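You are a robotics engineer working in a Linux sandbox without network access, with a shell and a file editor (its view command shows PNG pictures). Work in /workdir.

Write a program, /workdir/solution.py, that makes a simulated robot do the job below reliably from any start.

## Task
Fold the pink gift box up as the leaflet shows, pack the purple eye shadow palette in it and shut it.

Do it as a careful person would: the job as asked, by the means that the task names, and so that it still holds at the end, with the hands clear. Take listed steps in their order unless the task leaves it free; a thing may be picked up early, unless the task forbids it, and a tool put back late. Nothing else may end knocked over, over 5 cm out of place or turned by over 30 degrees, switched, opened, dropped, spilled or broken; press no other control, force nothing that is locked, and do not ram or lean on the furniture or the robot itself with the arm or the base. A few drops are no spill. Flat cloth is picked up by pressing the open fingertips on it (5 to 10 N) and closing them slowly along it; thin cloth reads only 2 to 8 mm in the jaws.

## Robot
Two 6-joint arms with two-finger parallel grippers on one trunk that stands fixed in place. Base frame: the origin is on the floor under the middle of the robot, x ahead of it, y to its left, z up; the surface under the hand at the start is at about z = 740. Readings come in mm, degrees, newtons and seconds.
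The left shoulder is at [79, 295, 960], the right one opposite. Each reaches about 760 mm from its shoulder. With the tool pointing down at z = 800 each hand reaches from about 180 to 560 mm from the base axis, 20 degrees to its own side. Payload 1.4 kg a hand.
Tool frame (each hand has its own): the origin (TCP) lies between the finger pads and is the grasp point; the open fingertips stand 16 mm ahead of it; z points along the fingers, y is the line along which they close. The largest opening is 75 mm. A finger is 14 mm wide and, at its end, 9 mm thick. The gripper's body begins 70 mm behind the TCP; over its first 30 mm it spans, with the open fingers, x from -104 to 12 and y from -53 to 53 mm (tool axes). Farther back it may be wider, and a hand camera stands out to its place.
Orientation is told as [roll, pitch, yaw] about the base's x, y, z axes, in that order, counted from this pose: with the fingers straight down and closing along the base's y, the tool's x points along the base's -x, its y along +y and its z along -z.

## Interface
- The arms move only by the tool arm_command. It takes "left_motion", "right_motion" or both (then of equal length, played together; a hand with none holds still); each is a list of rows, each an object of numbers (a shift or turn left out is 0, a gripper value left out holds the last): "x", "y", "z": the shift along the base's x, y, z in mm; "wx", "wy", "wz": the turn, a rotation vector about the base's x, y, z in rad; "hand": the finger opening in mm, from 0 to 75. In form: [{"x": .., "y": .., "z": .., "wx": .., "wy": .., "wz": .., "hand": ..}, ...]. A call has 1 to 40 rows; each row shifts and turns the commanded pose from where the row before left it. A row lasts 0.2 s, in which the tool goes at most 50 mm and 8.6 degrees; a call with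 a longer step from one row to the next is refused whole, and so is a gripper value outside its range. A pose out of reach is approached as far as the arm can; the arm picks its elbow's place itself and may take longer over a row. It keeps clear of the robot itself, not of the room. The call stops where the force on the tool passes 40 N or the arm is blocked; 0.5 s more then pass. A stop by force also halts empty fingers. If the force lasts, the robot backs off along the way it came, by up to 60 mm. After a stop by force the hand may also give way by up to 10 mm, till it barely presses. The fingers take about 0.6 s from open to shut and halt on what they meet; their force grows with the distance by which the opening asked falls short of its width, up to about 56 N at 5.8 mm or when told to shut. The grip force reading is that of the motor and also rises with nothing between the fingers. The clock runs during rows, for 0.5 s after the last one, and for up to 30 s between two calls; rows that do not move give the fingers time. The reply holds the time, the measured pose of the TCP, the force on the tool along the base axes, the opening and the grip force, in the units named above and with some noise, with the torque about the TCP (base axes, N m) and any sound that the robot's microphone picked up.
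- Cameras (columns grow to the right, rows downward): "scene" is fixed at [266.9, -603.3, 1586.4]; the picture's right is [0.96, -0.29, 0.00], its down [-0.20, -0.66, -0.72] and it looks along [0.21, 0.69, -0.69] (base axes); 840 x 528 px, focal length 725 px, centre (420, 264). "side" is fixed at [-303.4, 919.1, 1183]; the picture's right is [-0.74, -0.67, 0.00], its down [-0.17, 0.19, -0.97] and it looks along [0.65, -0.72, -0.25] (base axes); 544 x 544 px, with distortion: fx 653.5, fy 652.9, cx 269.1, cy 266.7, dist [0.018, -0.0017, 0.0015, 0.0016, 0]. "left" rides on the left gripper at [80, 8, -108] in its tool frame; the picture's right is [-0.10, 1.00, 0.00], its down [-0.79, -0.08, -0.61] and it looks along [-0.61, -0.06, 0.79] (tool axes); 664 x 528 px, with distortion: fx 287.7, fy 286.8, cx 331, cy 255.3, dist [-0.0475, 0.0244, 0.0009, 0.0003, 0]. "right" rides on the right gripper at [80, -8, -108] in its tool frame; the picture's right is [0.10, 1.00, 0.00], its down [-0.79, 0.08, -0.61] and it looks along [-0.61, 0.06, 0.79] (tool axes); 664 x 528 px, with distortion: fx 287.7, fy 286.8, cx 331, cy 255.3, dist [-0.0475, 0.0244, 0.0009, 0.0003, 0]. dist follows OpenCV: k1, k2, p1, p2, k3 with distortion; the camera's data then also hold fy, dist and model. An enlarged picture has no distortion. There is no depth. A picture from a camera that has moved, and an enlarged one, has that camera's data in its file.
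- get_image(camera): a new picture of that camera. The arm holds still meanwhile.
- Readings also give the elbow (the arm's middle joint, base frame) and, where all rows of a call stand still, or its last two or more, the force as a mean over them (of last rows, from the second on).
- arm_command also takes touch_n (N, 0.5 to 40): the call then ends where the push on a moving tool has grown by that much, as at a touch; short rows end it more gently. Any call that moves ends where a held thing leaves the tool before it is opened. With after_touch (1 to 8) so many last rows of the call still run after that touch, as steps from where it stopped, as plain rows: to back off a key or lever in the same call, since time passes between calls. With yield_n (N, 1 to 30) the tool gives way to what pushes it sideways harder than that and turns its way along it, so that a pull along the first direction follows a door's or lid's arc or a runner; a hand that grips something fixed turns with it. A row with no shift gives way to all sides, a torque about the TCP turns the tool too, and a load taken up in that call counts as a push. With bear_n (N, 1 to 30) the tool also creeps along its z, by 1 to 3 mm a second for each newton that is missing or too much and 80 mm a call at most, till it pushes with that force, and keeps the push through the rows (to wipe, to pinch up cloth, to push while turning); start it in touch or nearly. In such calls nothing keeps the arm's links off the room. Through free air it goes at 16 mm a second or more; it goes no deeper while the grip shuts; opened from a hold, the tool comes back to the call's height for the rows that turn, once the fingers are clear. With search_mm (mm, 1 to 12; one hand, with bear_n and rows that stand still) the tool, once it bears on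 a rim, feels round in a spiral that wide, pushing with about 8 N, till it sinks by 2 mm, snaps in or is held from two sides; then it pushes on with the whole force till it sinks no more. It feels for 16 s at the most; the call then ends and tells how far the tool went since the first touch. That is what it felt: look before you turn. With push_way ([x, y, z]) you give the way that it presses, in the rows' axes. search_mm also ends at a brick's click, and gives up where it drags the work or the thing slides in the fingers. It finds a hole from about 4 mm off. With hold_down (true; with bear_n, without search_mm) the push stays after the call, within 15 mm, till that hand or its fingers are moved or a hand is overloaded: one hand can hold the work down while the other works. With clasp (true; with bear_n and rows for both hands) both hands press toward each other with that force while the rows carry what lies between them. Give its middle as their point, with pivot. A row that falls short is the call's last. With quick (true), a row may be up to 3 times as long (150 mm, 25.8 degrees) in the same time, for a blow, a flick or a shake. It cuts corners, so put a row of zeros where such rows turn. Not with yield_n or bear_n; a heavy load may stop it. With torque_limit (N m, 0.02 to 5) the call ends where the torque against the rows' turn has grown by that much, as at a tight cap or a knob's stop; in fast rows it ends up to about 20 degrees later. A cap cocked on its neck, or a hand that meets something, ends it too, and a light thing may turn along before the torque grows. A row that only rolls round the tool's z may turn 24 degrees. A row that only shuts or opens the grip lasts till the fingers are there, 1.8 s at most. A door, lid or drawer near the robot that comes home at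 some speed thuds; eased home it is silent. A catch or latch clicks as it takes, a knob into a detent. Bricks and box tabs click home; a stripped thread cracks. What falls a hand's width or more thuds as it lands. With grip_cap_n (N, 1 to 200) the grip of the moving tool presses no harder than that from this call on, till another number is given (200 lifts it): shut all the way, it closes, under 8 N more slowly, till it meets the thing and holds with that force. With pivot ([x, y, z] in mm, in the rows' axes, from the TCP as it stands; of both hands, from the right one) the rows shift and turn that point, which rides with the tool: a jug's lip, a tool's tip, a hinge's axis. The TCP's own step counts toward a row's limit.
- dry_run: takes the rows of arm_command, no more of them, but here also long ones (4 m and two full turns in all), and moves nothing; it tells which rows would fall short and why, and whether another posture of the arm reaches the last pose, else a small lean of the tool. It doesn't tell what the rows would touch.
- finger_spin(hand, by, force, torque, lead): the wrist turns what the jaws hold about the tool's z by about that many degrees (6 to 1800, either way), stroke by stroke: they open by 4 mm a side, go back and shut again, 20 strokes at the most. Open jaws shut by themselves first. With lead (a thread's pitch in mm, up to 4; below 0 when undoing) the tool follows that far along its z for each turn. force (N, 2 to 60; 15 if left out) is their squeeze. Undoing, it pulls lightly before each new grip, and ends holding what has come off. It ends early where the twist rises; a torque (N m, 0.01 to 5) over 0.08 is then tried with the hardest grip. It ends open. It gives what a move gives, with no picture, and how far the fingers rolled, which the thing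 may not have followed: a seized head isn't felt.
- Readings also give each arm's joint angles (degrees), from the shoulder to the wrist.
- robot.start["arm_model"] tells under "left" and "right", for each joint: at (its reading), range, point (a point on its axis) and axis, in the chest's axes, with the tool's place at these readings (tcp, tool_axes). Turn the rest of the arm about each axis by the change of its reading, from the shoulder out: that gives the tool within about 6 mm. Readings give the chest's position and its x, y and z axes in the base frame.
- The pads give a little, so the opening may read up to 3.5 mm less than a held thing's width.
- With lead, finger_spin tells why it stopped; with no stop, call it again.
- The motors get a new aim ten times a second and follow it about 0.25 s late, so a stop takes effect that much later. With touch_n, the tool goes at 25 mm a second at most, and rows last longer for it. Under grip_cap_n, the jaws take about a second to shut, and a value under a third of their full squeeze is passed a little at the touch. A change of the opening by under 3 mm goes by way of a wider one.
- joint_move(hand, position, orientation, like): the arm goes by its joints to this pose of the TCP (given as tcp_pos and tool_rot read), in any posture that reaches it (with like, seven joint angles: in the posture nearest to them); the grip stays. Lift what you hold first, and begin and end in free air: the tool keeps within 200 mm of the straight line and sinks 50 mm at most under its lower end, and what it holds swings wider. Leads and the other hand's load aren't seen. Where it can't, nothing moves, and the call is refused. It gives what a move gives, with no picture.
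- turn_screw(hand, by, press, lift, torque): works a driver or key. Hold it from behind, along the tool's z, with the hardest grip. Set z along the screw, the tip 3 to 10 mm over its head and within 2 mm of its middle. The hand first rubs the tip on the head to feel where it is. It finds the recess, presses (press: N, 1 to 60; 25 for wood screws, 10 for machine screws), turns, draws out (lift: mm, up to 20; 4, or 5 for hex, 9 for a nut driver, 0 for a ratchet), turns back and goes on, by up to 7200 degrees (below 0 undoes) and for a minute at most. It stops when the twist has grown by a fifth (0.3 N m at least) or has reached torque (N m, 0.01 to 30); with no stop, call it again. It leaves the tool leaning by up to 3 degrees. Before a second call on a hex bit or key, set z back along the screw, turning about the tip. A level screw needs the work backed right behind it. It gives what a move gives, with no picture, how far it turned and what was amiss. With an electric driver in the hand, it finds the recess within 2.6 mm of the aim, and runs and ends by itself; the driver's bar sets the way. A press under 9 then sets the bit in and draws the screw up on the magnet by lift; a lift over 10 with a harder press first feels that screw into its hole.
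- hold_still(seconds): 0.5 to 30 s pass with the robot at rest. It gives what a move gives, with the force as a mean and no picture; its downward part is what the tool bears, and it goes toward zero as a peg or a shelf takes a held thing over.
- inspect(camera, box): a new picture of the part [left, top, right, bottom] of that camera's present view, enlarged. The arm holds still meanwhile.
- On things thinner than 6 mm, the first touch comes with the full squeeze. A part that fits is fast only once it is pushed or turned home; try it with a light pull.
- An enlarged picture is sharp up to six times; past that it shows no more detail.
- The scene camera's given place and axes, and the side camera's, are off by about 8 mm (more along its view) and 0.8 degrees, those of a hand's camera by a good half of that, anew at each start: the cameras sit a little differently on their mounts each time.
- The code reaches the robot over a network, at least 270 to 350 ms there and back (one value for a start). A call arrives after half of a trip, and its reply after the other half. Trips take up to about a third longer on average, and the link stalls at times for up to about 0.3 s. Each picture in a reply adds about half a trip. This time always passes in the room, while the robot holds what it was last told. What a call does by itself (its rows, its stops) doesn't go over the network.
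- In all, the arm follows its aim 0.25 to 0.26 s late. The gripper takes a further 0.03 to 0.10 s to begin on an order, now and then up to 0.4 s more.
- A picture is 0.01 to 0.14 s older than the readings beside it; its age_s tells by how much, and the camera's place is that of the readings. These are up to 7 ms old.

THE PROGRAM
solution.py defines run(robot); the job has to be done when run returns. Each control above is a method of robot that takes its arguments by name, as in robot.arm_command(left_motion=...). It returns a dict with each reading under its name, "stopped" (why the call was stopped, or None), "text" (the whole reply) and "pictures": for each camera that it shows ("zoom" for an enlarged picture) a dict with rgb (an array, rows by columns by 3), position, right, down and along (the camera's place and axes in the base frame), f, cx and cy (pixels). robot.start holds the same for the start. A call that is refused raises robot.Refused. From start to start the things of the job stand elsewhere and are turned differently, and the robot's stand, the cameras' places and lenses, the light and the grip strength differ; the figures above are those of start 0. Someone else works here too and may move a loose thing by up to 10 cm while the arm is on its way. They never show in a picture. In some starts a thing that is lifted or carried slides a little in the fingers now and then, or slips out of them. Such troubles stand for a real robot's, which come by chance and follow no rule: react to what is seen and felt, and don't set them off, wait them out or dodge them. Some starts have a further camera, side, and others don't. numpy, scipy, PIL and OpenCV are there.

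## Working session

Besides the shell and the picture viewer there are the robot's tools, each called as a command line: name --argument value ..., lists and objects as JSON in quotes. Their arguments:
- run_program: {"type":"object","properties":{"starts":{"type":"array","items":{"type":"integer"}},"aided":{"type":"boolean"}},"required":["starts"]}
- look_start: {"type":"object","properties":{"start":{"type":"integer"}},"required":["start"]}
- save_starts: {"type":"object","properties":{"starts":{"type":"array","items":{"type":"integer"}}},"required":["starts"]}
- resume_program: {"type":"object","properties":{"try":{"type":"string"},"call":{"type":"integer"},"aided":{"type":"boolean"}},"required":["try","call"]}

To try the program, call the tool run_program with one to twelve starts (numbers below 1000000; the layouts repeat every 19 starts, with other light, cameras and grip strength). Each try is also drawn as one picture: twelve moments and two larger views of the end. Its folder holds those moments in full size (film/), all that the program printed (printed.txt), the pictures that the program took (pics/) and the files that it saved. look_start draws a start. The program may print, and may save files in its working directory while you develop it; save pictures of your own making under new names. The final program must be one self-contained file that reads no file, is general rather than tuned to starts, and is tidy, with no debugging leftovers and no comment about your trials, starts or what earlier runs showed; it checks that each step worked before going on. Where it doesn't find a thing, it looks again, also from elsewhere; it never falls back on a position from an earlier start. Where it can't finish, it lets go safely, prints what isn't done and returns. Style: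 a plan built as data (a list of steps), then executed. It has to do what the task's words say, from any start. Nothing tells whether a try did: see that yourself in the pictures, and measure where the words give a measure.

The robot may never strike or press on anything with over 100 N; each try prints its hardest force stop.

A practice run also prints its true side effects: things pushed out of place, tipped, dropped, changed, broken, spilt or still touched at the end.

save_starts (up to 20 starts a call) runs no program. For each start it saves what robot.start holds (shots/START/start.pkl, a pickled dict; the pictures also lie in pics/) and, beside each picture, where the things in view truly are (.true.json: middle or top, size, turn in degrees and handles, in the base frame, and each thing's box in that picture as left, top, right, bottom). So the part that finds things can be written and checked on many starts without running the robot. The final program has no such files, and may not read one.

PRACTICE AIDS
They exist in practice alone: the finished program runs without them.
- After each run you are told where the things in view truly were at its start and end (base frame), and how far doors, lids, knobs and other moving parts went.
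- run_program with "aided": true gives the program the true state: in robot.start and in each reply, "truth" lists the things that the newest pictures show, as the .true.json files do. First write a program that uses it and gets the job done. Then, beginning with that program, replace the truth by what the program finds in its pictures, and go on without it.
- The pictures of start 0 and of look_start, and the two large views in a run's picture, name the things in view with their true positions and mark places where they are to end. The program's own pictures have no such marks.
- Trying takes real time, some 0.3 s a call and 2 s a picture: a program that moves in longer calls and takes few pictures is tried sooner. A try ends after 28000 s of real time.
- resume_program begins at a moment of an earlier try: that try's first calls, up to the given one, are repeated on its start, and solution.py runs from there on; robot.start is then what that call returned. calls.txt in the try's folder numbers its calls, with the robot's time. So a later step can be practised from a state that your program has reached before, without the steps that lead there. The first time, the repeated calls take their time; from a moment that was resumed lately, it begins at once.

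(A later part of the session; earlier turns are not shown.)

```bash
cd /workdir; cat hands.py core.py
```

```text
from see import *

OTHER = {"left": "right", "right": "left"}
REST = {"left": shift(340, 330, 985) @ rz(-80) @ ry(-10) @ DOWN,
        "right": shift(330, -255, 1010) @ rz(78) @ ry(-22) @ DOWN}
LOOKOUTS = (shift(90, 0, 0), shift(-10, -50, 30), shift(40, 50, 30))


class Hands:
    """Moves of the arms that all of the work shares."""

    def __init__(self, body, eyes):
        self.body, self.eyes, self.arms = body, eyes, body.arms

    def go(self, hand, *ways, cap=None):
        return self.body.move(cap, **{hand: ways})

    def fly(self, hand, *ways):
        return self.body.free(**{hand: ways})

    def must(self, cap=None, **ways):
        """A move of one hand or both that has to get through."""
        if not self.body.move(cap, **ways):
            raise Trouble("a move was stopped")

    def best_roll(self, hand, poses):
        """Of the two ways round to set the fingers across a crease, the one that suits the arm."""
        return max((rz(roll) @ DOWN for roll in (90, -90)), key=lambda G: min(self.arms[hand].margin(T @ G) for T in poses))

    def route(self, hand, T, opening=None, height=None):
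        """Way points up, over (turning the wrist the way its range allows) and down to a pose."""
        arm, ways = self.arms[hand], []
        height = height or (815 if self.eyes.angles["back"] < 10 else 900)

        def above(P):
            for pull in np.arange(0, 0.3, 0.02):
                U = shift(*(arm.root[:2, 3] - P[:2, 3]) * pull, max(0, height - P[2, 3])) @ P
                for out in (0, 20, 40, 60):
                    if arm.margin(shift(out) @ U) > 1:
                        return shift(out) @ U
            raise Trouble("there is no way for the %s arm" % hand)

        step = gap(arm.goal, T)
        if np.linalg.norm(step[:2]) >= 25 or np.linalg.norm(step[3:]) >= 40:
            ways.append(Way(above(arm.goal), speed=150))
            start, end = (arm.plan(above(P), np.zeros(6))[0] for P in (arm.goal, T))
            for q in np.linspace(start, end, int(np.abs(end - start).max() // 15) + 2)[1:]:
                ways.append(Way(above(arm.true_pose(q, arm.levers(q)[1])), opening=opening, speed=200))
        return ways + [Way(T, opening=opening, speed=120)]

    def travel(self, hand, T, opening=None, height=None):
        if not self.fly(hand, *self.route(hand, T, opening, height)):
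            raise Trouble("the %s arm was stopped on its way" % hand)

    def can_pass(self, hand, start, *poses):
        try:
            return self.body.allows(hand, self.route(hand, start) + [Way(T) for T in poses])
        except Trouble:
            return False

    def hover(self, hand, spot, lean):
        """Closed fingertips come to stand just over a spot of the blank; returns their pose on it."""
        place = self.eyes.base() @ twist((*spot, CARD + 1, -lean, 0, 0))
        T = max((place @ rz(turn) @ DOWN for turn in (0, 180)), key=self.arms[hand].margin)
        self.travel(hand, shift(z=10) @ T, 0)
        return T

    def pinch(self, hand, T, opening):
        """Closes the fingers gently on a standing piece of card."""
        self.go(hand, Way(T, opening=opening), Way(T, opening=9, time=0.8), Way(T, opening=0, time=0.4), cap=200)
        for _ in range(3):
            if self.arms[hand].width > CARD:
                self.go(hand, Way(T, opening=0, time=0.8))
        if self.arms[hand].width < 0.7:
            raise Trouble("the fingers missed the card")

    def let_go(self):
        """Opens the fingers, eases off and draws both hands back."""
        for hand, arm in self.arms.items():
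            T = arm.pose()
            if T[2, 3] > 900:
                continue
            back = max((T @ shift(z=-40), shift(z=40) @ T, T @ shift(z=-20)), key=lambda U: min(2, arm.margin(U)))
            with suppress(Trouble, self.body.robot.Refused):
                self.go(hand, Way(arm.goal, arm.push, opening=min(75, arm.width + 22), time=0.6), Way(T, speed=100), cap=200)
                self.fly(hand, Way(back))

    def rest(self, offset=np.eye(4)):
        """Brings both hands to the places from which they watch the work."""
        for attempt in range(4):
            try:
                for hand in sorted(HANDS, key=lambda h: self.arms[h].goal[2, 3], reverse=attempt % 2 == 0):
                    if np.abs(gap(self.arms[hand].goal, offset @ REST[hand])).max() > 0.5 or self.arms[hand].opening != 75:
                        self.travel(hand, offset @ REST[hand], 75)
                return
            except (Trouble, self.body.robot.Refused):
                self.let_go()
        raise Trouble("the arms cannot get back")

    def search(self, find, what):
        """Looks for something from the resting places and, failing that, from elsewhere."""
        for offset in (np.eye(4), *LOOKOUTS):
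            self.rest(offset)
            if find():
                return self.rest()
        raise Trouble("%s is nowhere to be seen" % what)

    def reach_blank(self):
        """A hand comes to stand over the flat blank; returns the hand, its pose on the card and the way to slide it."""
        B, options = self.eyes.base(), []
        path = np.r_[CENTRE - self.eyes.middle(), 0]
        for (hand, arm), y, lean in product(self.arms.items(), (0, 78, 150, -78), (0, 12, 24)):
            spot = apply(B, (0, y, CARD))
            T = shift(*spot) @ rz(heading(spot - arm.root[:3, 3])) @ ry(-lean) @ DOWN
            margin = min(arm.margin(shift(*part * path + (0, 0, z)) @ T) for part in (0, 1) for z in (-15, 60))
            options.append((min(20, margin) - lean / 4 - abs(y - 40) / 20, hand, T))
        for _, hand, T in sorted(options, key=first, reverse=True):
            if self.can_pass(hand, shift(z=45) @ T, T, shift(*path) @ T):
                self.travel(hand, shift(z=45) @ T, 0)
                return hand, T, path
        raise Trouble("no hand reaches the blank")

    def drag(self):
        """Presses the flat blank with closed fingertips and slides it to the middle of the workplace."""
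        before = self.eyes.middle()
        hand, T, path = self.reach_blank()
        if self.eyes.find_blank(("scene",)) and np.linalg.norm(self.eyes.middle() - before) > 30:
            self.rest()
            hand, T, path = self.reach_blank()
        arm, press = self.arms[hand], vec(0, 0, -8)
        for _ in range(2):
            self.must(**{hand: [Way(T), Way(T, press)]})
            T[2, 3] = arm.pose()[2, 3]
        self.show("press", hand, self.eyes.base())
        pull = press + 3.6 * path / np.linalg.norm(path)
        self.go(hand, Way(T, pull), Way(shift(*path) @ T, pull))
        T = arm.pose()
        self.go(hand, Way(T, speed=100))
        self.fly(hand, Way(shift(z=40) @ T, speed=100))

    def survey_poses(self, hand, dice):
        """Varied postures from which a hand's camera has the blank in view."""
        arm, poses = self.arms[hand], []
        while len(poses) < 8:
            T = shift(*vec(365, 130 if hand == "left" else 50) + dice.uniform(-70, 70, 2), dice.uniform(790, 850))
            T = T @ rx(dice.uniform(-30, 30)) @ ry(dice.uniform(-25, 10)) @ rz(dice.uniform(-130, 130)) @ DOWN
            eye, along = (T @ arm.mount)[:3, 3], (T @ arm.mount)[:3, 2]
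            seen = eye[:2] - 0.6 * along[:2] * (eye[2] - TABLE) / along[2]
            if arm.margin(T) > 10 and eye[2] > 850 and eye[0] > 230 and np.linalg.norm(seen - CENTRE) < 130:
                poses.append(T)
        return sorted(poses, key=lambda T: arm.solve(T)[5])

    def touch(self, hand):
        """Feels the height of the flat blank, lightly and then hard."""
        arm, spot = self.arms[hand], apply(self.eyes.base(), MIDDLE) + (10, -55, CARD)
        T = shift(*spot) @ rz(heading(spot - arm.root[:3, 3])) @ ry(-12) @ DOWN
        self.travel(hand, shift(z=15) @ T, 0)
        self.must(**{hand: [Way(T, speed=40)]})
        for force in (6, 12, 22):
            self.must(**{hand: [Way(T, (0, 0, -force))]})
            self.eyes.touches.append((hand, arm.q.copy(), arm.strain()))
        self.go(hand, Way(T, speed=100))
        self.fly(hand, Way(shift(z=20) @ T, speed=100))

    def measure_arms(self):
        """Looks at the flat blank from many postures and touches it, to learn where the hands truly are."""
        eyes, dice = self.eyes, np.random.RandomState(1)
        eyes.shots, eyes.touches = [], []
        for hand in HANDS:
            self.arms[hand].recalibrate(CAL_MEAN)
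            for T in self.survey_poses(hand, dice):
                self.travel(hand, T, 75)
                eyes.survey(hand, eyes.view(hand))
            self.rest()
        if min(sum(shot[0] == hand for shot in eyes.shots) for hand in HANDS) < 5 or eyes.calibrate().max() > 8:
            raise Trouble("the pictures of the blank do not agree")
        self.rest()
        for hand in HANDS:
            eyes.survey(hand, eyes.close_view(hand))
        for hand in HANDS:
            self.touch(hand)
            self.rest()
        misses = eyes.calibrate()
        self.show("cal", len(misses), misses.max().round(1), eyes.box, misses[-6:], *[self.arms[h].cal[[8, 24]] for h in HANDS])
        if misses.max() > 8:
            raise Trouble("the touches and the pictures do not agree")
        self.rest()
        eyes.fix_cameras()

    def show(self, *a): pass
from collections import namedtuple
from contextlib import suppress
from itertools import product

import cv2
import numpy as np
from scipy.optimize import least_squares
from scipy.spatial.transform import Rotation

HANDS = ("left", "right")
TABLE = 740.0
CENTRE = np.array([350.0, 145.0])


def vec(*a):
    return np.array(a, float)


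def first(items):
    return items[0]


def sind(deg):
    return np.sin(np.radians(deg))


def cosd(deg):
    return np.cos(np.radians(deg))


def wrap(deg):
    return (deg + 180) % 360 - 180


def ramp(value, low, high):
    return np.clip((value - low) / (high - low), 0, 1)


def shift(x=0.0, y=0.0, z=0.0):
    T = np.eye(4)
    T[:3, 3] = x, y, z
    return T


def _turn(i, j, deg):
    T = np.eye(4)
    c, s = np.cos(np.radians(deg)), np.sin(np.radians(deg))
    T[i, i], T[i, j], T[j, i], T[j, j] = c, -s, s, c
    return T


def rx(deg):
    return _turn(1, 2, deg)


def ry(deg):
    return _turn(2, 0, deg)


def rz(deg):
    return _turn(0, 1, deg)


def twist(x):
    """Pose from a shift (mm) and a rotation vector (degrees)."""
    T = shift(*x[:3])
    T[:3, :3] = cv2.Rodrigues(np.radians(np.array(x[3:6], float)))[0]
    return T


def untwist(T):
    return np.r_[T[:3, 3], np.degrees(Rotation.from_matrix(T[:3, :3]).as_rotvec())]


def inv(T):
    I = np.eye(4)
    I[:3, :3] = T[:3, :3].T
    I[:3, 3] = -T[:3, :3].T @ T[:3, 3]
    return I


def apply(T, P):
    return np.asarray(P, float) @ T[:3, :3].T + T[:3, 3]


def gap(A, B):
    """Shift and turn, in the common outer frame, that lead from pose A to pose B."""
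    return np.r_[B[:3, 3] - A[:3, 3], untwist(B @ inv(A))[3:]]


def blend(A, B, u):
    d = gap(A, B) * u
    T = twist(np.r_[0, 0, 0, d[3:]]) @ A
    T[:3, 3] = A[:3, 3] + d[:3]
    return T


def flat(p):
    """Pose on the table from (x, y, heading)."""
    return shift(p[0], p[1], TABLE) @ rz(p[2])


def heading(v):
    return np.degrees(np.arctan2(v[1], v[0]))


DOWN = ry(180)
TIP = shift(z=16)
PRESS = vec(0, 0, -1, 0, 0, 0)
LINKS = (20.0, 264.0, 252.2, 74.0)
ELBOW_BEND = 13.76
WRIST_TO_TIP = shift(44, 0, 166.3) @ TIP
Q_LOW, Q_HIGH = vec(-148, -88, 18, -88, -88, -118), vec(148, 118, 175, 88, 88, 118)
HAND_BALLS = np.array([(-44, 0, -140, 72), (-26, 0, -70, 50)])
STAND = (170, 895)
STIFFNESS = np.radians(vec(80, 80, 80, 10, 10, 10))
STICTION = vec(0.1, 0.3, 0.2, 0.2, 0.15, 0.15)
CAL_MEAN = np.r_[np.zeros(18), 0.05, 0.05, 0.15, 0.5, 0.5, 0.5, 0]
CAL_SPREAD = np.r_[2, 2, 2, 4, 3, 4, 4, 4, 7, .5, .5, .5, 10, 10, 5, 1, 1, .5, .01, .08, .1, .2, .2, .01, 3]


class Arm:
    def __init__(self, hand, start):
        self.hand, self.sign = hand, (-1 if hand == "left" else 1)
        self.root = shift(60, -300 * self.sign, 960)
        self.cal = CAL_MEAN.copy()
        along, right = vec(-0.609, 0.06 * self.sign, 0.791), vec(0.0975 * self.sign, 0.995, 0)
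        along /= np.linalg.norm(along)
        right -= along * (right @ along)
        right /= np.linalg.norm(right)
        self.mount = shift(80, -8 * self.sign, -124)
        self.mount[:3, :3] = np.array([right, np.cross(along, right), along]).T
        self.read(start)
        self.aim_q = self.q.copy()
        self.bias = np.zeros(6)
        self.drag = np.zeros(6)
        self.goal, self.push = self.pose(), np.zeros(6)
        self.opening, self.lost = self.width, False

    def read(self, reply):
        h, j = self.hand, reply[self.hand + "_joint angles"]
        self.q = vec(self.sign * j[0], j[1], j[3], j[4], self.sign * (j[5] - 90), self.sign * j[6])
        r = reply[h + "_tool_rot"]
        q = self.solve(shift(*reply[h + "_tcp_pos"]) @ rz(r[2]) @ ry(r[1]) @ rx(r[0]) @ DOWN @ TIP)
        if q is not None and np.abs(q - self.q).max() < 0.5:
            self.q = (self.q + q) / 2
        self.width = reply[h + "_grip_width"]

    def resync(self):
        self.aim_q, self.drag = self.q.copy(), np.zeros(6)
        self.goal, self.push, self.opening, self.lost = self.pose(), np.zeros(6), -9, True

    def recalibrate(self, cal):
        q = self.plan(self.goal, self.push)[0]
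        self.cal = cal
        self.goal = self.true_pose(q, self.levers(q)[1])

    def chain(self, q):
        steps = (rz(q[0]), shift(LINKS[0]) @ ry(q[1]), shift(z=LINKS[1]) @ ry(q[2] - ELBOW_BEND),
                 shift(z=LINKS[2]) @ ry(q[3] + ELBOW_BEND), shift(z=LINKS[3]) @ rx(q[4]), rz(q[5]), WRIST_TO_TIP)
        frames = [self.root]
        for step in steps:
            frames.append(frames[-1] @ step)
        return np.array(frames[1:])

    def solve(self, T):
        w = (inv(self.root) @ T @ inv(WRIST_TO_TIP))[:3, 3]
        bearing = heading(w)
        M = (rz(-bearing) @ T)[:3, :3]
        pitch = np.arctan2(M[0, 2], M[2, 2]) % (2 * np.pi)
        r, z = np.hypot(w[0], w[1]) - LINKS[0] - LINKS[3] * np.sin(pitch), w[2] - LINKS[3] * np.cos(pitch)
        c = (r * r + z * z - LINKS[1] ** 2 - LINKS[2] ** 2) / (2 * LINKS[1] * LINKS[2])
        if abs(c) > 1:
            return None
        elbow = np.arccos(c)
        shoulder = np.arctan2(r, z) - np.arctan2(LINKS[2] * np.sin(elbow), LINKS[1] + LINKS[2] * c)
        q = np.degrees(vec(0, shoulder, elbow, pitch - shoulder - elbow, -np.arcsin(M[1, 2]), np.arctan2(M[1, 0], M[1, 1])))
        return q + vec(bearing, 0, ELBOW_BEND, -ELBOW_BEND, 0, 0)

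    def levers(self, q):
        """Joint torques (N m) for each newton at the fingertips, and those of the arm's weight."""
        C = self.chain(q)
        P, axes = C[:, :3, 3], C[np.arange(6), :3, [2, 1, 1, 1, 0, 2]]
        centres = np.array([(P[1] + P[2]) / 2, (P[2] + P[3]) / 2, (P[3] + P[4]) / 2, P[4], P[4] + 70 * axes[5]])
        weights = -9.81 * np.triu(np.ones((6, 6)))[:, 1:] * vec(1.2, 1.0, 0.45, 0.4, 0.6)
        arm = (weights[:, :, None] * (centres[None] - P[:6, None])).sum(1)
        return np.c_[np.cross(axes, P[6] - P[:6]), axes] / 1000, (axes[:, 0] * arm[:, 1] - axes[:, 1] * arm[:, 0]) / 1000

    def _slip(self, cal):
        return self.root @ twist(cal[12:18]) @ inv(self.root)

    def true_pose(self, q, torque, cal=None):
        cal = self.cal if cal is None else cal
        return self._slip(cal) @ self.chain(q + cal[:6] + cal[18:24] * torque)[6] @ shift(z=cal[24])

    def pose(self):
        return self.true_pose(self.q, self.strain())

    def strain(self):
        return self.levers(self.q)[1] - self.load()

    def load(self):
        """Joint torques with which the arm pushes on things."""
        lag = self.aim_q - self.bias - self.q
        return (lag - np.clip(lag, -STICTION, STICTION)) * STIFFNESS

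    def camera(self, cal=None):
        cal = self.cal if cal is None else cal
        return shift(z=-cal[24]) @ self.mount @ twist(cal[6:12])

    def plan(self, T, push):
        """Motor angles at which the fingertips truly are at T, and the aim that makes them push so."""
        q = self.solve(inv(self._slip(self.cal)) @ T @ shift(z=-self.cal[24]))
        if q is None:
            return None, None
        J, weight = self.levers(q)
        q = q - self.cal[:6] - self.cal[18:24] * (weight - J @ push)
        return q, q + J @ push / STIFFNESS

    def margin(self, T, push=np.zeros(6)):
        q = self.plan(T, push)[1]
        if q is None:
            return -99
        x, _, z = apply(T, HAND_BALLS[:, :3]).T
        room = np.hypot(np.maximum(x - STAND[0], 0), np.maximum(z - STAND[1], 0)) - HAND_BALLS[:, 3]
        x, _, z = apply(T, self.mount[:3, 3])
        return min((q - Q_LOW).min(), (Q_HIGH - q).min(), room.min() + 4, max(x - 160, z - 960))

    def row(self, before, after):
        d = gap(self.chain(before)[6] @ inv(TIP), self.chain(after)[6] @ inv(TIP))
        return dict(zip(("x", "y", "z", "wx", "wy", "wz"), map(float, np.r_[d[:3], np.radians(d[3:])])))

    def force(self):
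        """Push of the fingertips, from how far the joints lag behind their aim."""
        J = self.levers(self.q)[0][:, :3]
        w = 1 / (STICTION * STIFFNESS + 0.03)
        return np.linalg.lstsq(J * w[:, None], (self.aim_q - self.bias - self.q) * STIFFNESS * w, rcond=None)[0]

    def wrench(self):
        return np.linalg.solve(self.levers(self.q)[0], (self.aim_q - self.bias - self.q) * STIFFNESS)


class Trouble(Exception):
    pass


class Way:
    """A way point of the fingertips."""
    def __init__(self, T, push=(0, 0, 0), opening=None, speed=60, at=None, moment=(0, 0, 0), time=0):
        lever = np.zeros(3) if at is None else at - T[:3, 3]
        self.push = np.array(push, float) if len(push) == 6 else np.r_[push, np.cross(lever, push) + moment]
        self.T, self.opening, self.speed, self.time = T, opening, speed, time


class Body:
    def __init__(self, robot):
        self.robot = robot
        self.arms = {h: Arm(h, robot.start) for h in HANDS}
        self.reply = robot.start
        self.clicks = 0

    def take(self, reply):
        self.reply = reply
        self.clicks += str(reply.get("heard")).count("click")
        for arm in self.arms.values():
            arm.read(reply)

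    def _track(self, arm, ways):
        out, T, push, opening = [], arm.goal, arm.push, None
        for way in ways:
            d = gap(T, way.T)
            n = int(np.ceil(max(1, np.linalg.norm(d[:3]) / (0.2 * way.speed), np.linalg.norm(d[3:]) / min(7, 0.07 * way.speed),
                                np.linalg.norm((way.push - push)[:3]) / 2.5, way.time / 0.2) - 1e-6))
            for u in np.arange(1, n + 1) / n:
                width = way.opening if opening is None or way.opening is None else opening + u * (way.opening - opening)
                out.append((blend(T, way.T, u), push + u * (way.push - push), width))
            T, push, opening = way.T, way.push, way.opening
        return out

    def _rows(self, arm, track):
        rows, states = [], []
        last_q, aim, drag, opening = arm.plan(arm.goal, arm.push)[0], arm.aim_q, arm.drag, arm.opening
        for T, push, width in track:
            q, want = arm.plan(T, push)
            if q is None or (want < Q_LOW - 2).any() or (want > Q_HIGH - 1).any():
                raise Trouble("the %s arm cannot reach %s" % (arm.hand, T[:3, 3].round()))
            drag = np.clip(drag + (q - last_q), -STICTION, STICTION)
            want = want + drag + arm.bias
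            row = arm.row(aim, want)
            if width is not None and (abs(width - opening) >= 3 or (width in (0, 75) and width != opening)):
                row["hand"] = opening = float(np.clip(width, 0, 75))
            rows.append(row)
            states.append((T, push, opening, want, drag))
            last_q, aim = q, want
        return rows, states

    def move(self, cap=None, **ways):
        options = {} if cap is None else {"grip_cap_n": cap}
        tracks = {h: self._track(self.arms[h], w) for h, w in ways.items()}
        n = max(map(len, tracks.values()))
        plans = {h: self._rows(self.arms[h], t + t[-1:] * (n - len(t))) for h, t in tracks.items()}
        for i in range(0, n, 40):
            self.take(self.robot.arm_command(**{h + "_motion": rows[i:i + 40] for h, (rows, _) in plans.items()}, **options))
            for h, (_, states) in plans.items():
                arm = self.arms[h]
                arm.goal, arm.push, arm.opening, arm.aim_q, arm.drag = states[min(i + 40, n) - 1]
            if self.reply["stopped"] or "short" in self.reply["text"]:
                for h in plans:
                    self.arms[h].resync()
                return False
        return True

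    def allows(self, hand, ways):
        """Whether the arm can pass these way points without meeting the robot itself."""
        arm = self.arms[hand]
        aims = [arm.aim_q] + [arm.plan(way.T, way.push)[1] for way in ways]
        if any(q is None for q in aims):
            return False
        return "short" not in self.robot.dry_run(**{hand + "_motion": list(map(arm.row, aims, aims[1:]))[:40]})["text"]

    def wait(self, seconds):
        self.take(self.robot.hold_still(seconds=seconds))

    def free(self, cap=None, **ways):
        """A move that ends in free air, where the readings show what the motors aim at."""
        done = self.move(cap, **ways)
        for h in ways:
            arm = self.arms[h]
            if done and arm.lost:
                arm.aim_q, arm.lost = arm.q + arm.drag + arm.bias, False
                arm.goal = arm.pose()
        return done

    def settle(self, hand, within=1.0, tries=3):
        """In free air: bring the fingertips to their goal in spite of the joints' friction."""
        arm = self.arms[hand]
        for _ in range(tries):
            if np.linalg.norm(gap(arm.pose(), arm.goal)[:3]) < within:
                break
            miss = arm.plan(arm.goal, arm.push)[0] - arm.q
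            keep, arm.bias = arm.bias, arm.bias + miss
            self.move(**{hand: [Way(arm.goal, arm.push)]})
            arm.bias = keep
```

```bash
cd /workdir; cat see.py dev.py stub.py; ls runs/051_start108 runs/051_start103; cat runs/051_start108/printed.txt; cat runs/051_start103/printed.txt
```

```text
from track import *

FINGER_ENDS = np.array([(x, y, 0) for x in (-7, 7) for y in (-8, 8)])
ZOOM = {"left": (370, 294), "right": (265, 211)}
PICTURE = vec(664, 528)


class Eyes:
    """What is known of the box and the palette, and the ways to find it out."""

    def __init__(self, body):
        self.robot, self.arms = body.robot, body.arms
        self.box = self.palette = self.room = None
        self.angles, self.moved = dict.fromkeys(HINGES, 0.0), set()
        self.fix = {hand: np.eye(4) for hand in HANDS}
        self.shots, self.touches = [], []

    def base(self):
        return flat(self.box)

    def middle(self):
        return apply(self.base(), MIDDLE)[:2]

    def curl(self):
        """How far the inner wall is turned against the front wall."""
        return self.angles["top"] + self.angles["inner"]

    def camera(self, hand):
        return self.arms[hand].pose() @ self.arms[hand].camera()

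    def view(self, camera):
        view = View(self.robot.get_image(camera=camera)["pictures"][camera])
        if camera in HANDS:
            view.pose = self.camera(camera)
        return view

    def close_view(self, hand):
        """An enlarged picture of the box from a hand's camera."""
        lens, size, pose = self.robot.start["pictures"][hand], vec(*ZOOM[hand]), self.camera(hand)
        P = apply(inv(pose) @ self.base(), (CORNERS @ frames(self.angles).transpose(0, 2, 1))[..., :3].reshape(-1, 3))
        uv = lens["f"] * P[:, :2] / np.maximum(P[:, 2:], 1) + (lens["cx"], lens["cy"])
        corner = np.clip((uv.min(0) + uv.max(0) - size) / 2, 0, PICTURE - size).round()
        box = [int(side) for side in np.r_[corner, corner + size]]
        view = View(self.robot.inspect(camera=hand, box=box)["pictures"]["zoom"])
        view.pose = pose @ self.fix[hand]
        return view

    def find_blank(self, cameras=("scene", "left", "right")):
        """Finds the flat blank anywhere on the table."""
        found = []
        for camera in cameras:
            found += search_table([self.view(camera)], self.angles)
            if found[-1][0] > 0.9:
                break
        score, place = max(found, key=first)
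        if score > 0.7:
            self.box = place
        return score > 0.7

    def find_box(self):
        """Follows the box from where it was; failing that, searches the table for it."""
        views = [self.close_view(hand) for hand in HANDS]
        fits = [track(views, self.box, self.angles, self.moved)]
        self.show("fit", views, fits[0])
        if fits[0][0] < 0.92:
            fits.append(track(views, fits[0][1], self.angles, HINGES))
        if max(map(first, fits)) < 0.88:
            wide = [self.view(hand) for hand in HANDS]
            guesses = [track(wide, place, self.angles, self.moved) for _, place in search_table(wide, self.angles, 3)]
            known, self.box = self.box, max(guesses, key=first)[1]
            fits.append(track([self.close_view(hand) for hand in HANDS], self.box, self.angles, self.moved))
            self.box = known
        quality, place, angles = max(fits, key=first)
        if quality > 0.75:
            self.box, self.angles, self.moved = vec(*place[:2], wrap(place[2])), angles, set()
        return quality > 0.75

    def find_palette(self):
        """Finds the palette in the box or on the table, and notes where the table is free."""
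        for camera in ("right", "scene", "left"):
            table = TableView(self.view(camera))
            in_box = camera == "right" and self.angles["back"] > 30 and table.palette_share(self.box) > 0.25
            place = self.box.copy() if in_box else table.find_palette(self.palette)
            if place is not None:
                self.palette, self.room = place, table.room(place)
                return True
        return False

    def room_for(self, place):
        """How much room the palette, and the hand that holds it, would have at a place."""
        distances = []
        for plan, half in zip(self.room, (PALETTE[:2] + (0, 8), (100, 40))):
            x, y = np.int32((rim_of(place, half) - AREA[:2]) / CELL).T
            distances.append(plan[y.clip(0, plan.shape[0] - 1), x.clip(0, plan.shape[1] - 1)].min())
        return min(distances[0], 10 + 2 * distances[1])

    def survey(self, hand, view):
        """Measures the hand camera's pose over the flat blank and keeps it for the calibration."""
        arm, place = self.arms[hand], slide([view], self.box, self.angles)[1]
        correction, covariance = align(view, place, (15.0, 4.0), (40, 30, 15, 8, 4, 3))
        if correction is not None:
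            weight = np.linalg.inv(np.linalg.cholesky(covariance + np.diag(np.repeat((0.5, 0.15), 3) ** 2)))
            self.shots.append((hand, arm.q.copy(), arm.levers(arm.q)[1], inv(flat(place)) @ view.pose @ correction, weight))

    def calibrate(self):
        """Fits the errors of both arms to the surveyed camera poses and the touches; returns what each still misses."""
        arms, guess = self.arms, self.box

        def split(x):
            return {h: CAL_MEAN + CAL_SPREAD * part for h, part in zip(HANDS, np.split(x[3:], 2))}, guess + x[:3] * (20, 20, 5)

        def misses(x):
            cal, box = split(x)
            seen = [weight @ untwist(inv(flat(box) @ pose) @ arms[h].true_pose(q, load, cal[h]) @ arms[h].camera(cal[h]))
                    for h, q, load, pose, weight in self.shots]
            felt = [[2 * (apply(arms[h].true_pose(q, load, cal[h]), FINGER_ENDS)[:, 2].min() - TABLE - CARD)]
                    for h, q, load in self.touches]
            return seen + felt

        start = np.concatenate([np.zeros(3)] + [(arms[h].cal - CAL_MEAN) / CAL_SPREAD for h in HANDS])
        x = least_squares(lambda x: np.concatenate(misses(x) + [x]), start, max_nfev=6).x
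        cal, self.box = split(x)
        for hand in HANDS:
            arms[hand].recalibrate(cal[hand])
        return np.array([np.linalg.norm(miss) for miss in misses(x)])

    def fix_cameras(self):
        """Takes out what error is left of the resting cameras' poses."""
        for hand in HANDS:
            correction = align(self.close_view(hand), self.box, (1.0, 0.3), (15, 8, 4, 3))[0]
            if correction is not None:
                self.fix[hand] = self.fix[hand] @ correction

    def show(self, *a): pass
from job import *
import pickle,time
np.set_printoptions(suppress=True,precision=1,linewidth=170)
SHORT={'pink gift box':'box','purple eye shadow palette':'pal','left side':'sideL','right side':'sideR','left front ear':'fearL','right front ear':'fearR','left back ear':'bearL','right back ear':'bearR','front wall':'front','wall top':'top','inner wall':'inner','back wall':'back','lid':'lid','lid flap':'flap','left lid wing':'wingL','right lid wing':'wingR','folded lilac t-shirt':'shirt'}
class Spy:
    """wraps the robot and keeps the newest truth"""
    def __init__(s,robot): s._r=robot; s.start=robot.start; s.Refused=robot.Refused; s.T={}; s.clock=0; s.calls=0; s.states={}; s.log={}; s.job=None; s.looks=[]; s.pics=[]; s.note(robot.start)
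    def note(s,r):
        s.clock=r.get('clock',s.clock)
        for t in r.get('truth',[])[::-1]:
            n=SHORT.get(t['name']) or SHORT.get(t['name'].replace('pink gift box ',''))
            if n: s.T[n]=dict(t,at=s.clock)
    def __getattr__(s,n):
        def f(**k):
            r=getattr(s._r,n)(**k); s.note(r); s.calls+=1; s.log[s.calls]=(n,{a:b for a,b in r.items() if a not in('pictures','truth')},{m:t['now'] for m,t in s.T.items() if 'now' in t and t['at']==s.clock})
            extra=[l[:130] for l in r['text'].split('\n') if l and not l.startswith(('left_','right_','chest','clock')) and 'joints allow' not in l and 'stops so far' not in l and 'held thing' not in l] if n=='arm_command' else 0
            if extra: say('   NOTE',s.calls,extra)
            return r
        return f
    def snap(s):
        j=s.job; s.states[s.calls]=pickle.dumps(({h:j.arms[h].__dict__ for h in HANDS},{k:v for k,v in j.eyes.__dict__.items() if k not in('body','robot','arms','views')},s.T,{k:v for k,v in j.__dict__.items() if k not in('body','eyes','arms')},j.body.clicks))
    def box(s,n='box'): b=s.T[n]; return vec(*b['centre'][:2],b['yaw'])
    def ang(s,*ns): return ' '.join('%s=%s%s'%(n,s.T[n]['now'] if n in s.T else None,'' if n in s.T and s.T[n]['at']==s.clock else '?') for n in ns)
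LINES=[]
def say(*a): LINES.append(' '.join(map(str,a))); (ECHO and print(*a))
ECHO=False
def unflat(T): return vec(T[0,3],T[1,3],heading(T[:2,0]))
def pack(v): return (cv2.imencode('.jpg',v.rgb,[1,94,cv2.IMWRITE_JPEG_SAMPLING_FACTOR,cv2.IMWRITE_JPEG_SAMPLING_FACTOR_444])[1],v.f,v.c,v.pose)
class Watch(Eyes):
    """the real eyes, with a record of what they saw"""
    W=np.eye(4)
    def calibrate(s):
        r=super().calibrate()
        if 'box' in s.robot.T: s.W=flat(s.box)@inv(flat(s.robot.box()))
        return r
    def true(s,n='box'): return unflat(s.W@flat(s.robot.box(n))) if n in s.robot.T else np.full(3,np.nan)
    def record(s,kind,views,**k):
        r=s.robot; r.looks.append(dict(kind=kind,call=r.calls,views=[pack(v) for v in views],box=s.true(),palette=s.true('pal'),angles={n:r.T[n]['now'] for n in HINGES if n in r.T},before=(s.box,dict(s.angles)),moved=set(s.moved),**k))
    def view(s,camera):
        v=super().view(camera)
        if not s.__dict__.get('surveying'): s.record(camera,[v])
        return v
    def show(s,tag,views,fit):
        s.record('fit',views,fit=fit); r=s.robot; q,place,angles=fit; t={n:r.T[n]['now'] for n in HINGES if n in r.T}
        d=place-s.true(); d[2]=wrap(d[2])
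        bad=['%s %.0f/%.0f'%(n,angles[n],t.get(n,np.nan)) for n in HINGES if n in s.moved or abs(angles[n]-t.get(n,angles[n]))>6]
        say('   FIT',r.calls,'t=%d'%r.clock,'q %.2f'%q,place.round(),'err',d.round(1),', '.join(bad))
class Dev(Job):
    def measure_arms(s):
        s.eyes.surveying=True
        try: super().measure_arms()
        finally: s.eyes.surveying=False
    def look(s,palette=False):
        super().look(palette); e=s.eyes
        if not s.measured: say('   BLANK',e.box.round(),'err',(e.box-e.true()).round())
        if palette: say('   PAL',e.palette.round(),'true',e.true('pal').round())
    def show(s,tag,hand=None,H=None,*names):
        r=s.body.robot
        if tag=='LOOK': return r.snap()
        if isinstance(hand,str) and hand=='lid':
            return say('  ',r.calls,tag,*['%s %s F%s'%(h[0],(inv(H)@s.arms[h].pose())[:3,3].round(),(H[:3,:3].T@s.arms[h].force()).round()) for h in HANDS],r.ang('back','lid','flap','wingL','wingR'))
        if not(isinstance(hand,str) and hand in HANDS): return say(r.calls,tag,hand,*([H,*names] if H is not None else []))
        a=s.arms[hand]; T=inv(H)@a.pose()
        say('  ',r.calls,tag,T[:3,3].round(),'tilt %.0f'%np.degrees(np.arcsin(T[0,2])),'F',(H[:3,:3].T@a.force()).round(),'w %.1f g %.0f'%(a.width,s.body.reply[hand+'_grasp_force']),r.ang(*names+(('top','front') if 'inner' in names else ())).replace('fear','f').replace('side','s'))
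def session(f,eyes_class=None):
    def run(robot):
        robot=Spy(robot); body=Body(robot); eyes=(eyes_class or Watch)(body); robot.job=job=Dev(body,eyes)
        if robot.start['clock']>0:
            name,call=open('/workdir/resume.txt').read().split(); robot.calls=int(call)
            robot.states={k:v for k,v in pickle.load(open('/workdir/runs/%s/states.pkl'%name,'rb')).items() if k<=robot.calls}
            a,e,T,j,body.clicks=pickle.loads(robot.states[robot.calls]); eyes.__dict__.update(e); job.__dict__.update(j); robot.T={**T,**robot.T}
            robot.start=dict(robot.start,pictures=pickle.load(open('/workdir/runs/%s/lens.pkl'%name,'rb')))
            for h in HANDS:
                arm=body.arms[h]; q=arm.q.copy(); arm.__dict__.update(a[h])
                if np.abs(q-arm.q).max()>.5: say('replay differs',h,q-arm.q); arm.read(robot.start); arm.resync()
        pickle.dump({h:{k:v for k,v in p.items() if k!='rgb'} for h,p in robot.start['pictures'].items()},open('lens.pkl','wb'))
        try: f(job)
        except Trouble as e: print('TROUBLE',e)
        except Exception:
            import traceback; print(traceback.format_exc()[-900:])
        finally:
            for n,x in(('states',robot.states),('log',robot.log),('looks',robot.looks)): pickle.dump(x,open(n+'.pkl','wb'))
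            open('say.txt','w').write('\n'.join(LINES)+'\n')
    return run
import sys; sys.path.insert(0,'/workdir')
from dev import *
@session
def run(job):
    execute(job,PLAN)
runs/051_start103:
calls.txt
film
film.png
pics
printed.txt
solution.py

runs/051_start108:
calls.txt
film
film.png
pics
printed.txt
solution.py
fold the left side up: the fingers missed the edge
shut the lid: the flap did not go in
shut the lid: the flap did not go in
shut the lid: the flap did not go in
Stopped, because it did not work in 4 tries. Not done: shut the lid.
fold the right side up: no hand can move the box
fold the right side up: no hand can move the box
fold the right side up: no hand can move the box
fold the right side up: no hand can move the box
fold the right side up: no hand can move the box
fold the right side up: no hand can move the box
fold the right side up: no hand can move the box
fold the right side up: no hand can move the box
fold the right side up: no hand can move the box
Stopped, because it did not work in 0 tries. Not done: fold the right side up; turn the left front ear in; turn the right front ear in; turn the left back ear in; turn the right back ear in; lift the inner wall; raise the front wall; crease the top of the front wall; roll the front wall over the ears and click it home; crease the left wing; crease the right wing; crease the flap; raise the back wall; stand the back wall up; pack the palette; shut the lid.
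```

```bash
cd /workdir; ls runs/051_start108/film runs/051_start108/pics | tail -60; tail -120 runs/051_start108/calls.txt | cut -c1-170
```

```text
406_zoom.json
406_zoom.png
416_zoom.json
416_zoom.png
417_zoom.json
417_zoom.png
427_zoom.json
427_zoom.png
428_zoom.json
428_zoom.png
437_zoom.json
437_zoom.png
438_zoom.json
438_zoom.png
448_zoom.json
448_zoom.png
449_zoom.json
449_zoom.png
458_zoom.json
458_zoom.png
459_zoom.json
459_zoom.png
471_zoom.json
471_zoom.png
472_zoom.json
472_zoom.png
483_zoom.json
483_zoom.png
484_zoom.json
484_zoom.png
485_zoom.json
485_zoom.png
486_zoom.json
486_zoom.png
487_right.json
487_right.png
491_right.json
491_right.png
505_zoom.json
505_zoom.png
506_zoom.json
506_zoom.png
507_right.json
507_right.png
531_zoom.json
531_zoom.png
532_zoom.json
532_zoom.png
554_zoom.json
554_zoom.png
555_zoom.json
555_zoom.png
578_zoom.json
578_zoom.png
579_zoom.json
579_zoom.png
603_zoom.json
603_zoom.png
604_zoom.json
604_zoom.png
425 1284.1 s arm_command
426 1289.2 s arm_command
427 1289.5 s inspect
428 1290.0 s inspect
429 1293.2 s inspect
430 1293.8 s inspect
431 1295.4 s get_image
432 1296.1 s dry_run
433 1296.5 s dry_run
434 1300.1 s arm_command
435 1300.4 s get_image
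436 1302.0 s arm_command
437 1303.2 s arm_command
438 1304.2 s arm_command
439 1305.2 s arm_command
440 1308.9 s arm_command
441 1313.5 s arm_command
442 1314.6 s arm_command
443 1315.7 s arm_command
444 1316.7 s arm_command
445 1318.9 s arm_command
446 1320.7 s arm_command
447 1322.4 s arm_command
448 1328.0 s arm_command
449 1328.3 s inspect
450 1328.9 s inspect
451 1330.9 s get_image
452 1337.0 s arm_command
453 1338.0 s arm_command
454 1339.0 s arm_command
455 1343.9 s arm_command
456 1346.4 s arm_command
457 1354.7 s arm_command
458 1356.7 s arm_command
459 1358.5 s arm_command
460 1359.5 s arm_command
461 1360.5 s arm_command
462 1361.6 s arm_command
463 1365.6 s arm_command
464 1368.1 s arm_command
465 1370.5 s arm_command
466 1373.0 s arm_command
467 1374.4 s arm_command
468 1376.8 s arm_command
469 1379.6 s hold_still
470 1381.6 s arm_command
471 1383.2 s arm_command
472 1388.1 s arm_command
473 1392.5 s arm_command
474 1392.8 s inspect
475 1393.4 s inspect
476 1405.0 s arm_command
477 1406.0 s arm_command
478 1410.5 s arm_command
479 1412.9 s arm_command
480 1420.2 s arm_command
481 1422.3 s arm_command
482 1424.1 s arm_command
483 1425.1 s arm_command
484 1429.2 s arm_command
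485 1430.6 s arm_command
486 1432.0 s arm_command
487 1434.5 s arm_command
488 1436.9 s arm_command
489 1439.4 s arm_command
490 1442.0 s arm_command
491 1443.6 s arm_command
492 1446.8 s arm_command
493 1448.4 s arm_command
494 1453.1 s arm_command
495 1457.4 s arm_command
496 1457.7 s inspect
497 1458.2 s inspect
498 1478.0 s arm_command
499 1479.0 s arm_command
500 1480.0 s arm_command
501 1481.0 s arm_command
502 1485.3 s arm_command
503 1487.8 s arm_command
504 1495.1 s arm_command
505 1497.1 s arm_command
506 1498.9 s arm_command
507 1499.9 s arm_command
508 1500.9 s arm_command
509 1505.0 s arm_command
510 1507.4 s arm_command
511 1509.9 s arm_command
512 1512.4 s arm_command
513 1515.0 s arm_command
514 1516.6 s arm_command
515 1519.5 s arm_command
516 1521.1 s arm_command
517 1525.7 s arm_command
518 1530.2 s arm_command
519 1530.5 s inspect
520 1531.0 s inspect
521 1553.1 s arm_command
522 1554.1 s arm_command
523 1555.1 s arm_command
524 1556.2 s arm_command
525 1560.4 s arm_command
526 1562.8 s arm_command
527 1570.1 s arm_command
528 1572.2 s arm_command
529 1574.0 s arm_command
530 1575.0 s arm_command
531 1576.0 s arm_command
532 1577.0 s arm_command
533 1581.1 s arm_command
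534 1583.5 s arm_command
535 1586.0 s arm_command
536 1588.4 s arm_command
537 1591.4 s arm_command
538 1593.0 s arm_command
539 1595.9 s arm_command
540 1597.5 s arm_command
541 1602.2 s arm_command
542 1606.6 s arm_command
543 1606.9 s inspect
544 1607.4 s inspect
```

View /workdir/runs/051_start108/film.png

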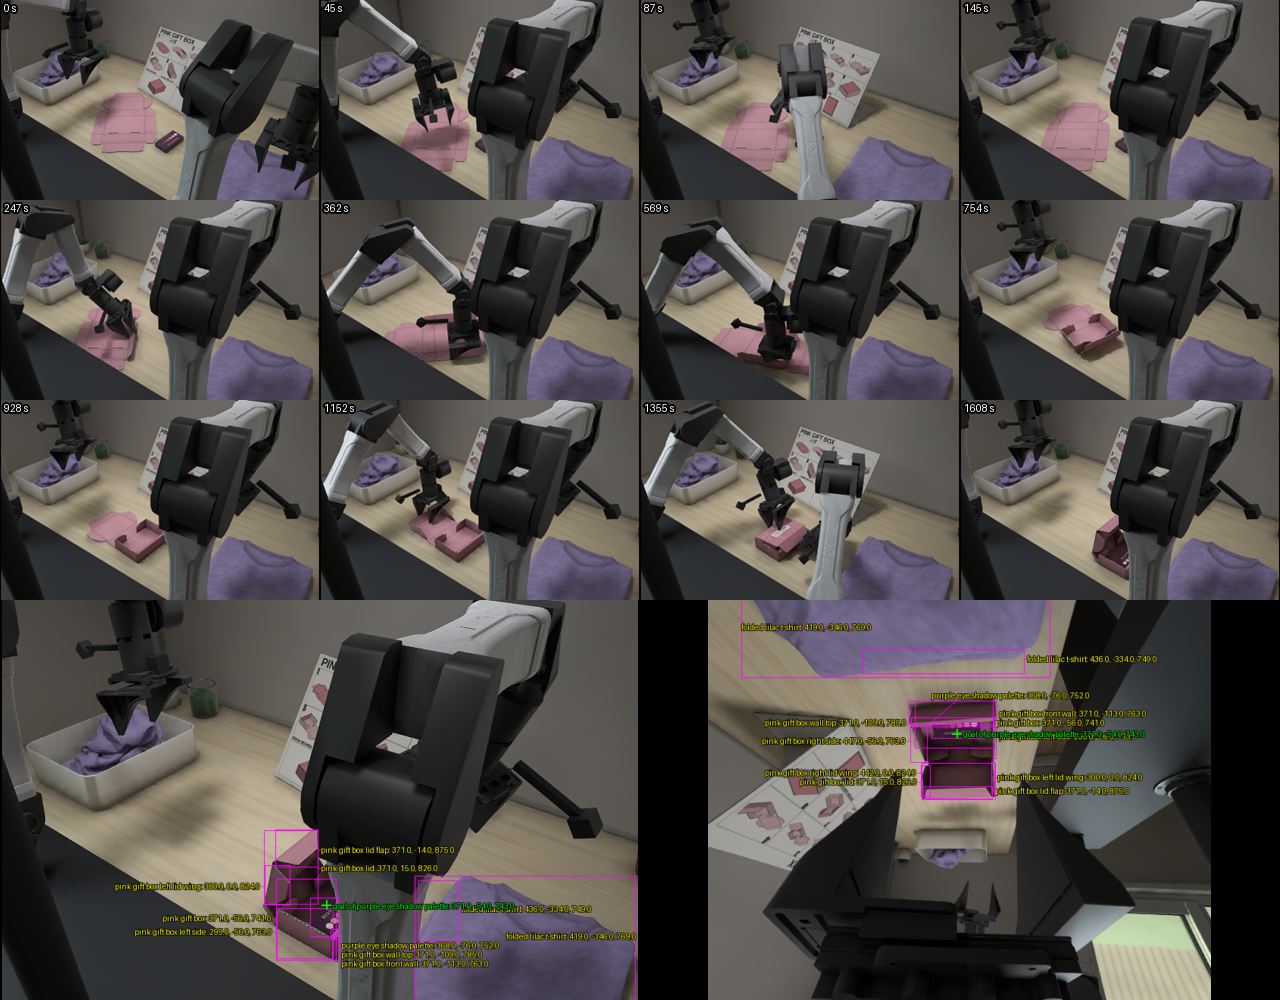

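```bash
cd /workdir; python -c "
import cv2,numpy as np
ns=[(505,506),(531,532),(554,555),(578,579),(603,604)]
rows=[]
for k in (0,1):
    ims=[cv2.resize(cv2.imread('runs/051_start108/pics/%d_zoom.png'%n[k]),(400,318)) for n in ns]
    rows.append(np.hstack(ims))
cv2.imwrite('pics/m108.png',np.vstack(rows))
"; cat ghost.py | head -80; cat /tmp/lay.py | head -30
```

```text
"""kinematic rehearsal of the skills (development only)"""
from dev import *
ST=pickle.load(open('/workdir/shots/10/start.pkl','rb'))
class R0:
    start=ST; Refused=Trouble; calls=0
    class T0(dict):
        def __missing__(s,k): return {'now':0}
    T=T0()
    def box(s): return vec(0,0,0)
    def dry_run(s,**k): return dict(text='')
class Ghost(Body):
    def move(s,cap=None,**ways):
        for h,w in ways.items():
            arm=s.arms[h]; _,st=s._rows(arm,s._track(arm,w))
            for T,_,_,want,_ in st:
                m=np.minimum(want-Q_LOW,Q_HIGH-want); k=m.argmin()
                if m[k]<s.least[0]: s.least=(m[k],h[0]+str(k+1))
            arm.goal,arm.push,arm.opening,arm.aim_q,arm.drag=st[-1]; arm.q=arm.plan(arm.goal,arm.push)[0]; arm.width=s.w
        return True
    def wait(s,t): pass
    def settle(s,*a,**k): pass
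class G(Job):
    def travel(s,hand,T,opening=None):
        s.route(hand,T,opening); arm=s.arms[hand]; arm.goal=T; arm.push=np.zeros(6); arm.aim_q=arm.q=arm.plan(T,arm.push)[0]
        if arm.q is None: raise Trouble('x')
def rehearse(act,box,ang,w=56,pal=None,cal=None):
    b=Ghost(R0()); b.least=(99,''); b.w=w; e=Eyes(b); e.box=vec(*box); e.angles=ang; e.palette=pal; j=G(b,e)
    for h in HANDS:
        if cal: b.arms[h].cal=cal[h]
        b.arms[h].goal=REST[h]
    try: act(j)
    except Trouble as x: return -9,str(x)[:9]
    return b.least
def table(name,act,p,ang,xs=(-20,0,20),ys=(-25,0,25),yaws=(-10,0,10),**k):
    print(name,p,'rows y',ys,'groups yaw',yaws,'cols x',xs)
    for dy in ys: print('  ',' | '.join(' '.join('%3.0f%-2s'%(lambda r:(r[0],r[1] if r[0]>-9 else '--'))(rehearse(act,p+vec(dx,dy,dw),ang,**k)) for dx in xs) for dw in yaws))
import sys; sys.path.insert(0,'/workdir')
from dev import *
import json,glob
ims=[]
for n in range(19):
    T={}
    for f in glob.glob('/workdir/shots/%d/pics/*.true.json'%n):
        d=json.load(open(f)); d=d if isinstance(d,list) else d.get('things',d)
        for t in d: T.setdefault(t['name'],t)
    b=T['pink gift box']; p=T['purple eye shadow palette']; box=vec(*b['centre'][:2],b['yaw']); pal=vec(*p['centre'][:2],p['yaw'])
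    others={k:(np.round(v['centre'][:2]),np.round(v.get('size',[0])[:2])) for k,v in T.items() if 'gift box' not in k and 'palette' not in k and ('shirt' in k and 'folded' in k or 'basket' in k)}
    mid=apply(flat(box),MIDDLE)[:2]; path=CENTRE-mid
    im=np.full((400,400,3),255,np.uint8); P=lambda q:np.int32(np.c_[(400-np.array(q)[:,1])/2,(800-np.array(q)[:,0])/2])
    for u in np.linspace(1,0,12):
        for o in OUTLINES: cv2.fillConvexPoly(im,P(apply(flat(box),np.c_[o,0*o[:,0]])[:,:2]+u*path),(200,200,255) if u else (120,120,255))
    cv2.fillConvexPoly(im,P(apply(flat(pal),PALETTE_CORNERS[[0,2,6,4]])[:,:2]),(128,0,128))
    sh=T.get('folded lilac t-shirt'); edge=sh['centre'][0]-184 if sh else 0
    cv2.line(im,tuple(P([(edge,400)])[0]),tuple(P([(edge,-400)])[0]),(0,0,0))
    if sh: cv2.line(im,tuple(P([(0,sh['centre'][1]+143)])[0]),tuple(P([(800,sh['centre'][1]+143)])[0]),(255,0,0))
    cv2.putText(im,str(n),(5,25),0,.8,(0,0,0),2); ims.append(cv2.resize(im,(300,300),interpolation=cv2.INTER_AREA))
    print(n,box.round(),mid.round(),pal.round(),'edge',edge,[v[0] for v in others.values()])
ims.append(ims[0]*0); cv2.imwrite('/tmp/m.png',np.vstack([np.hstack(ims[i:i+5]) for i in range(0,20,5)]))
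```

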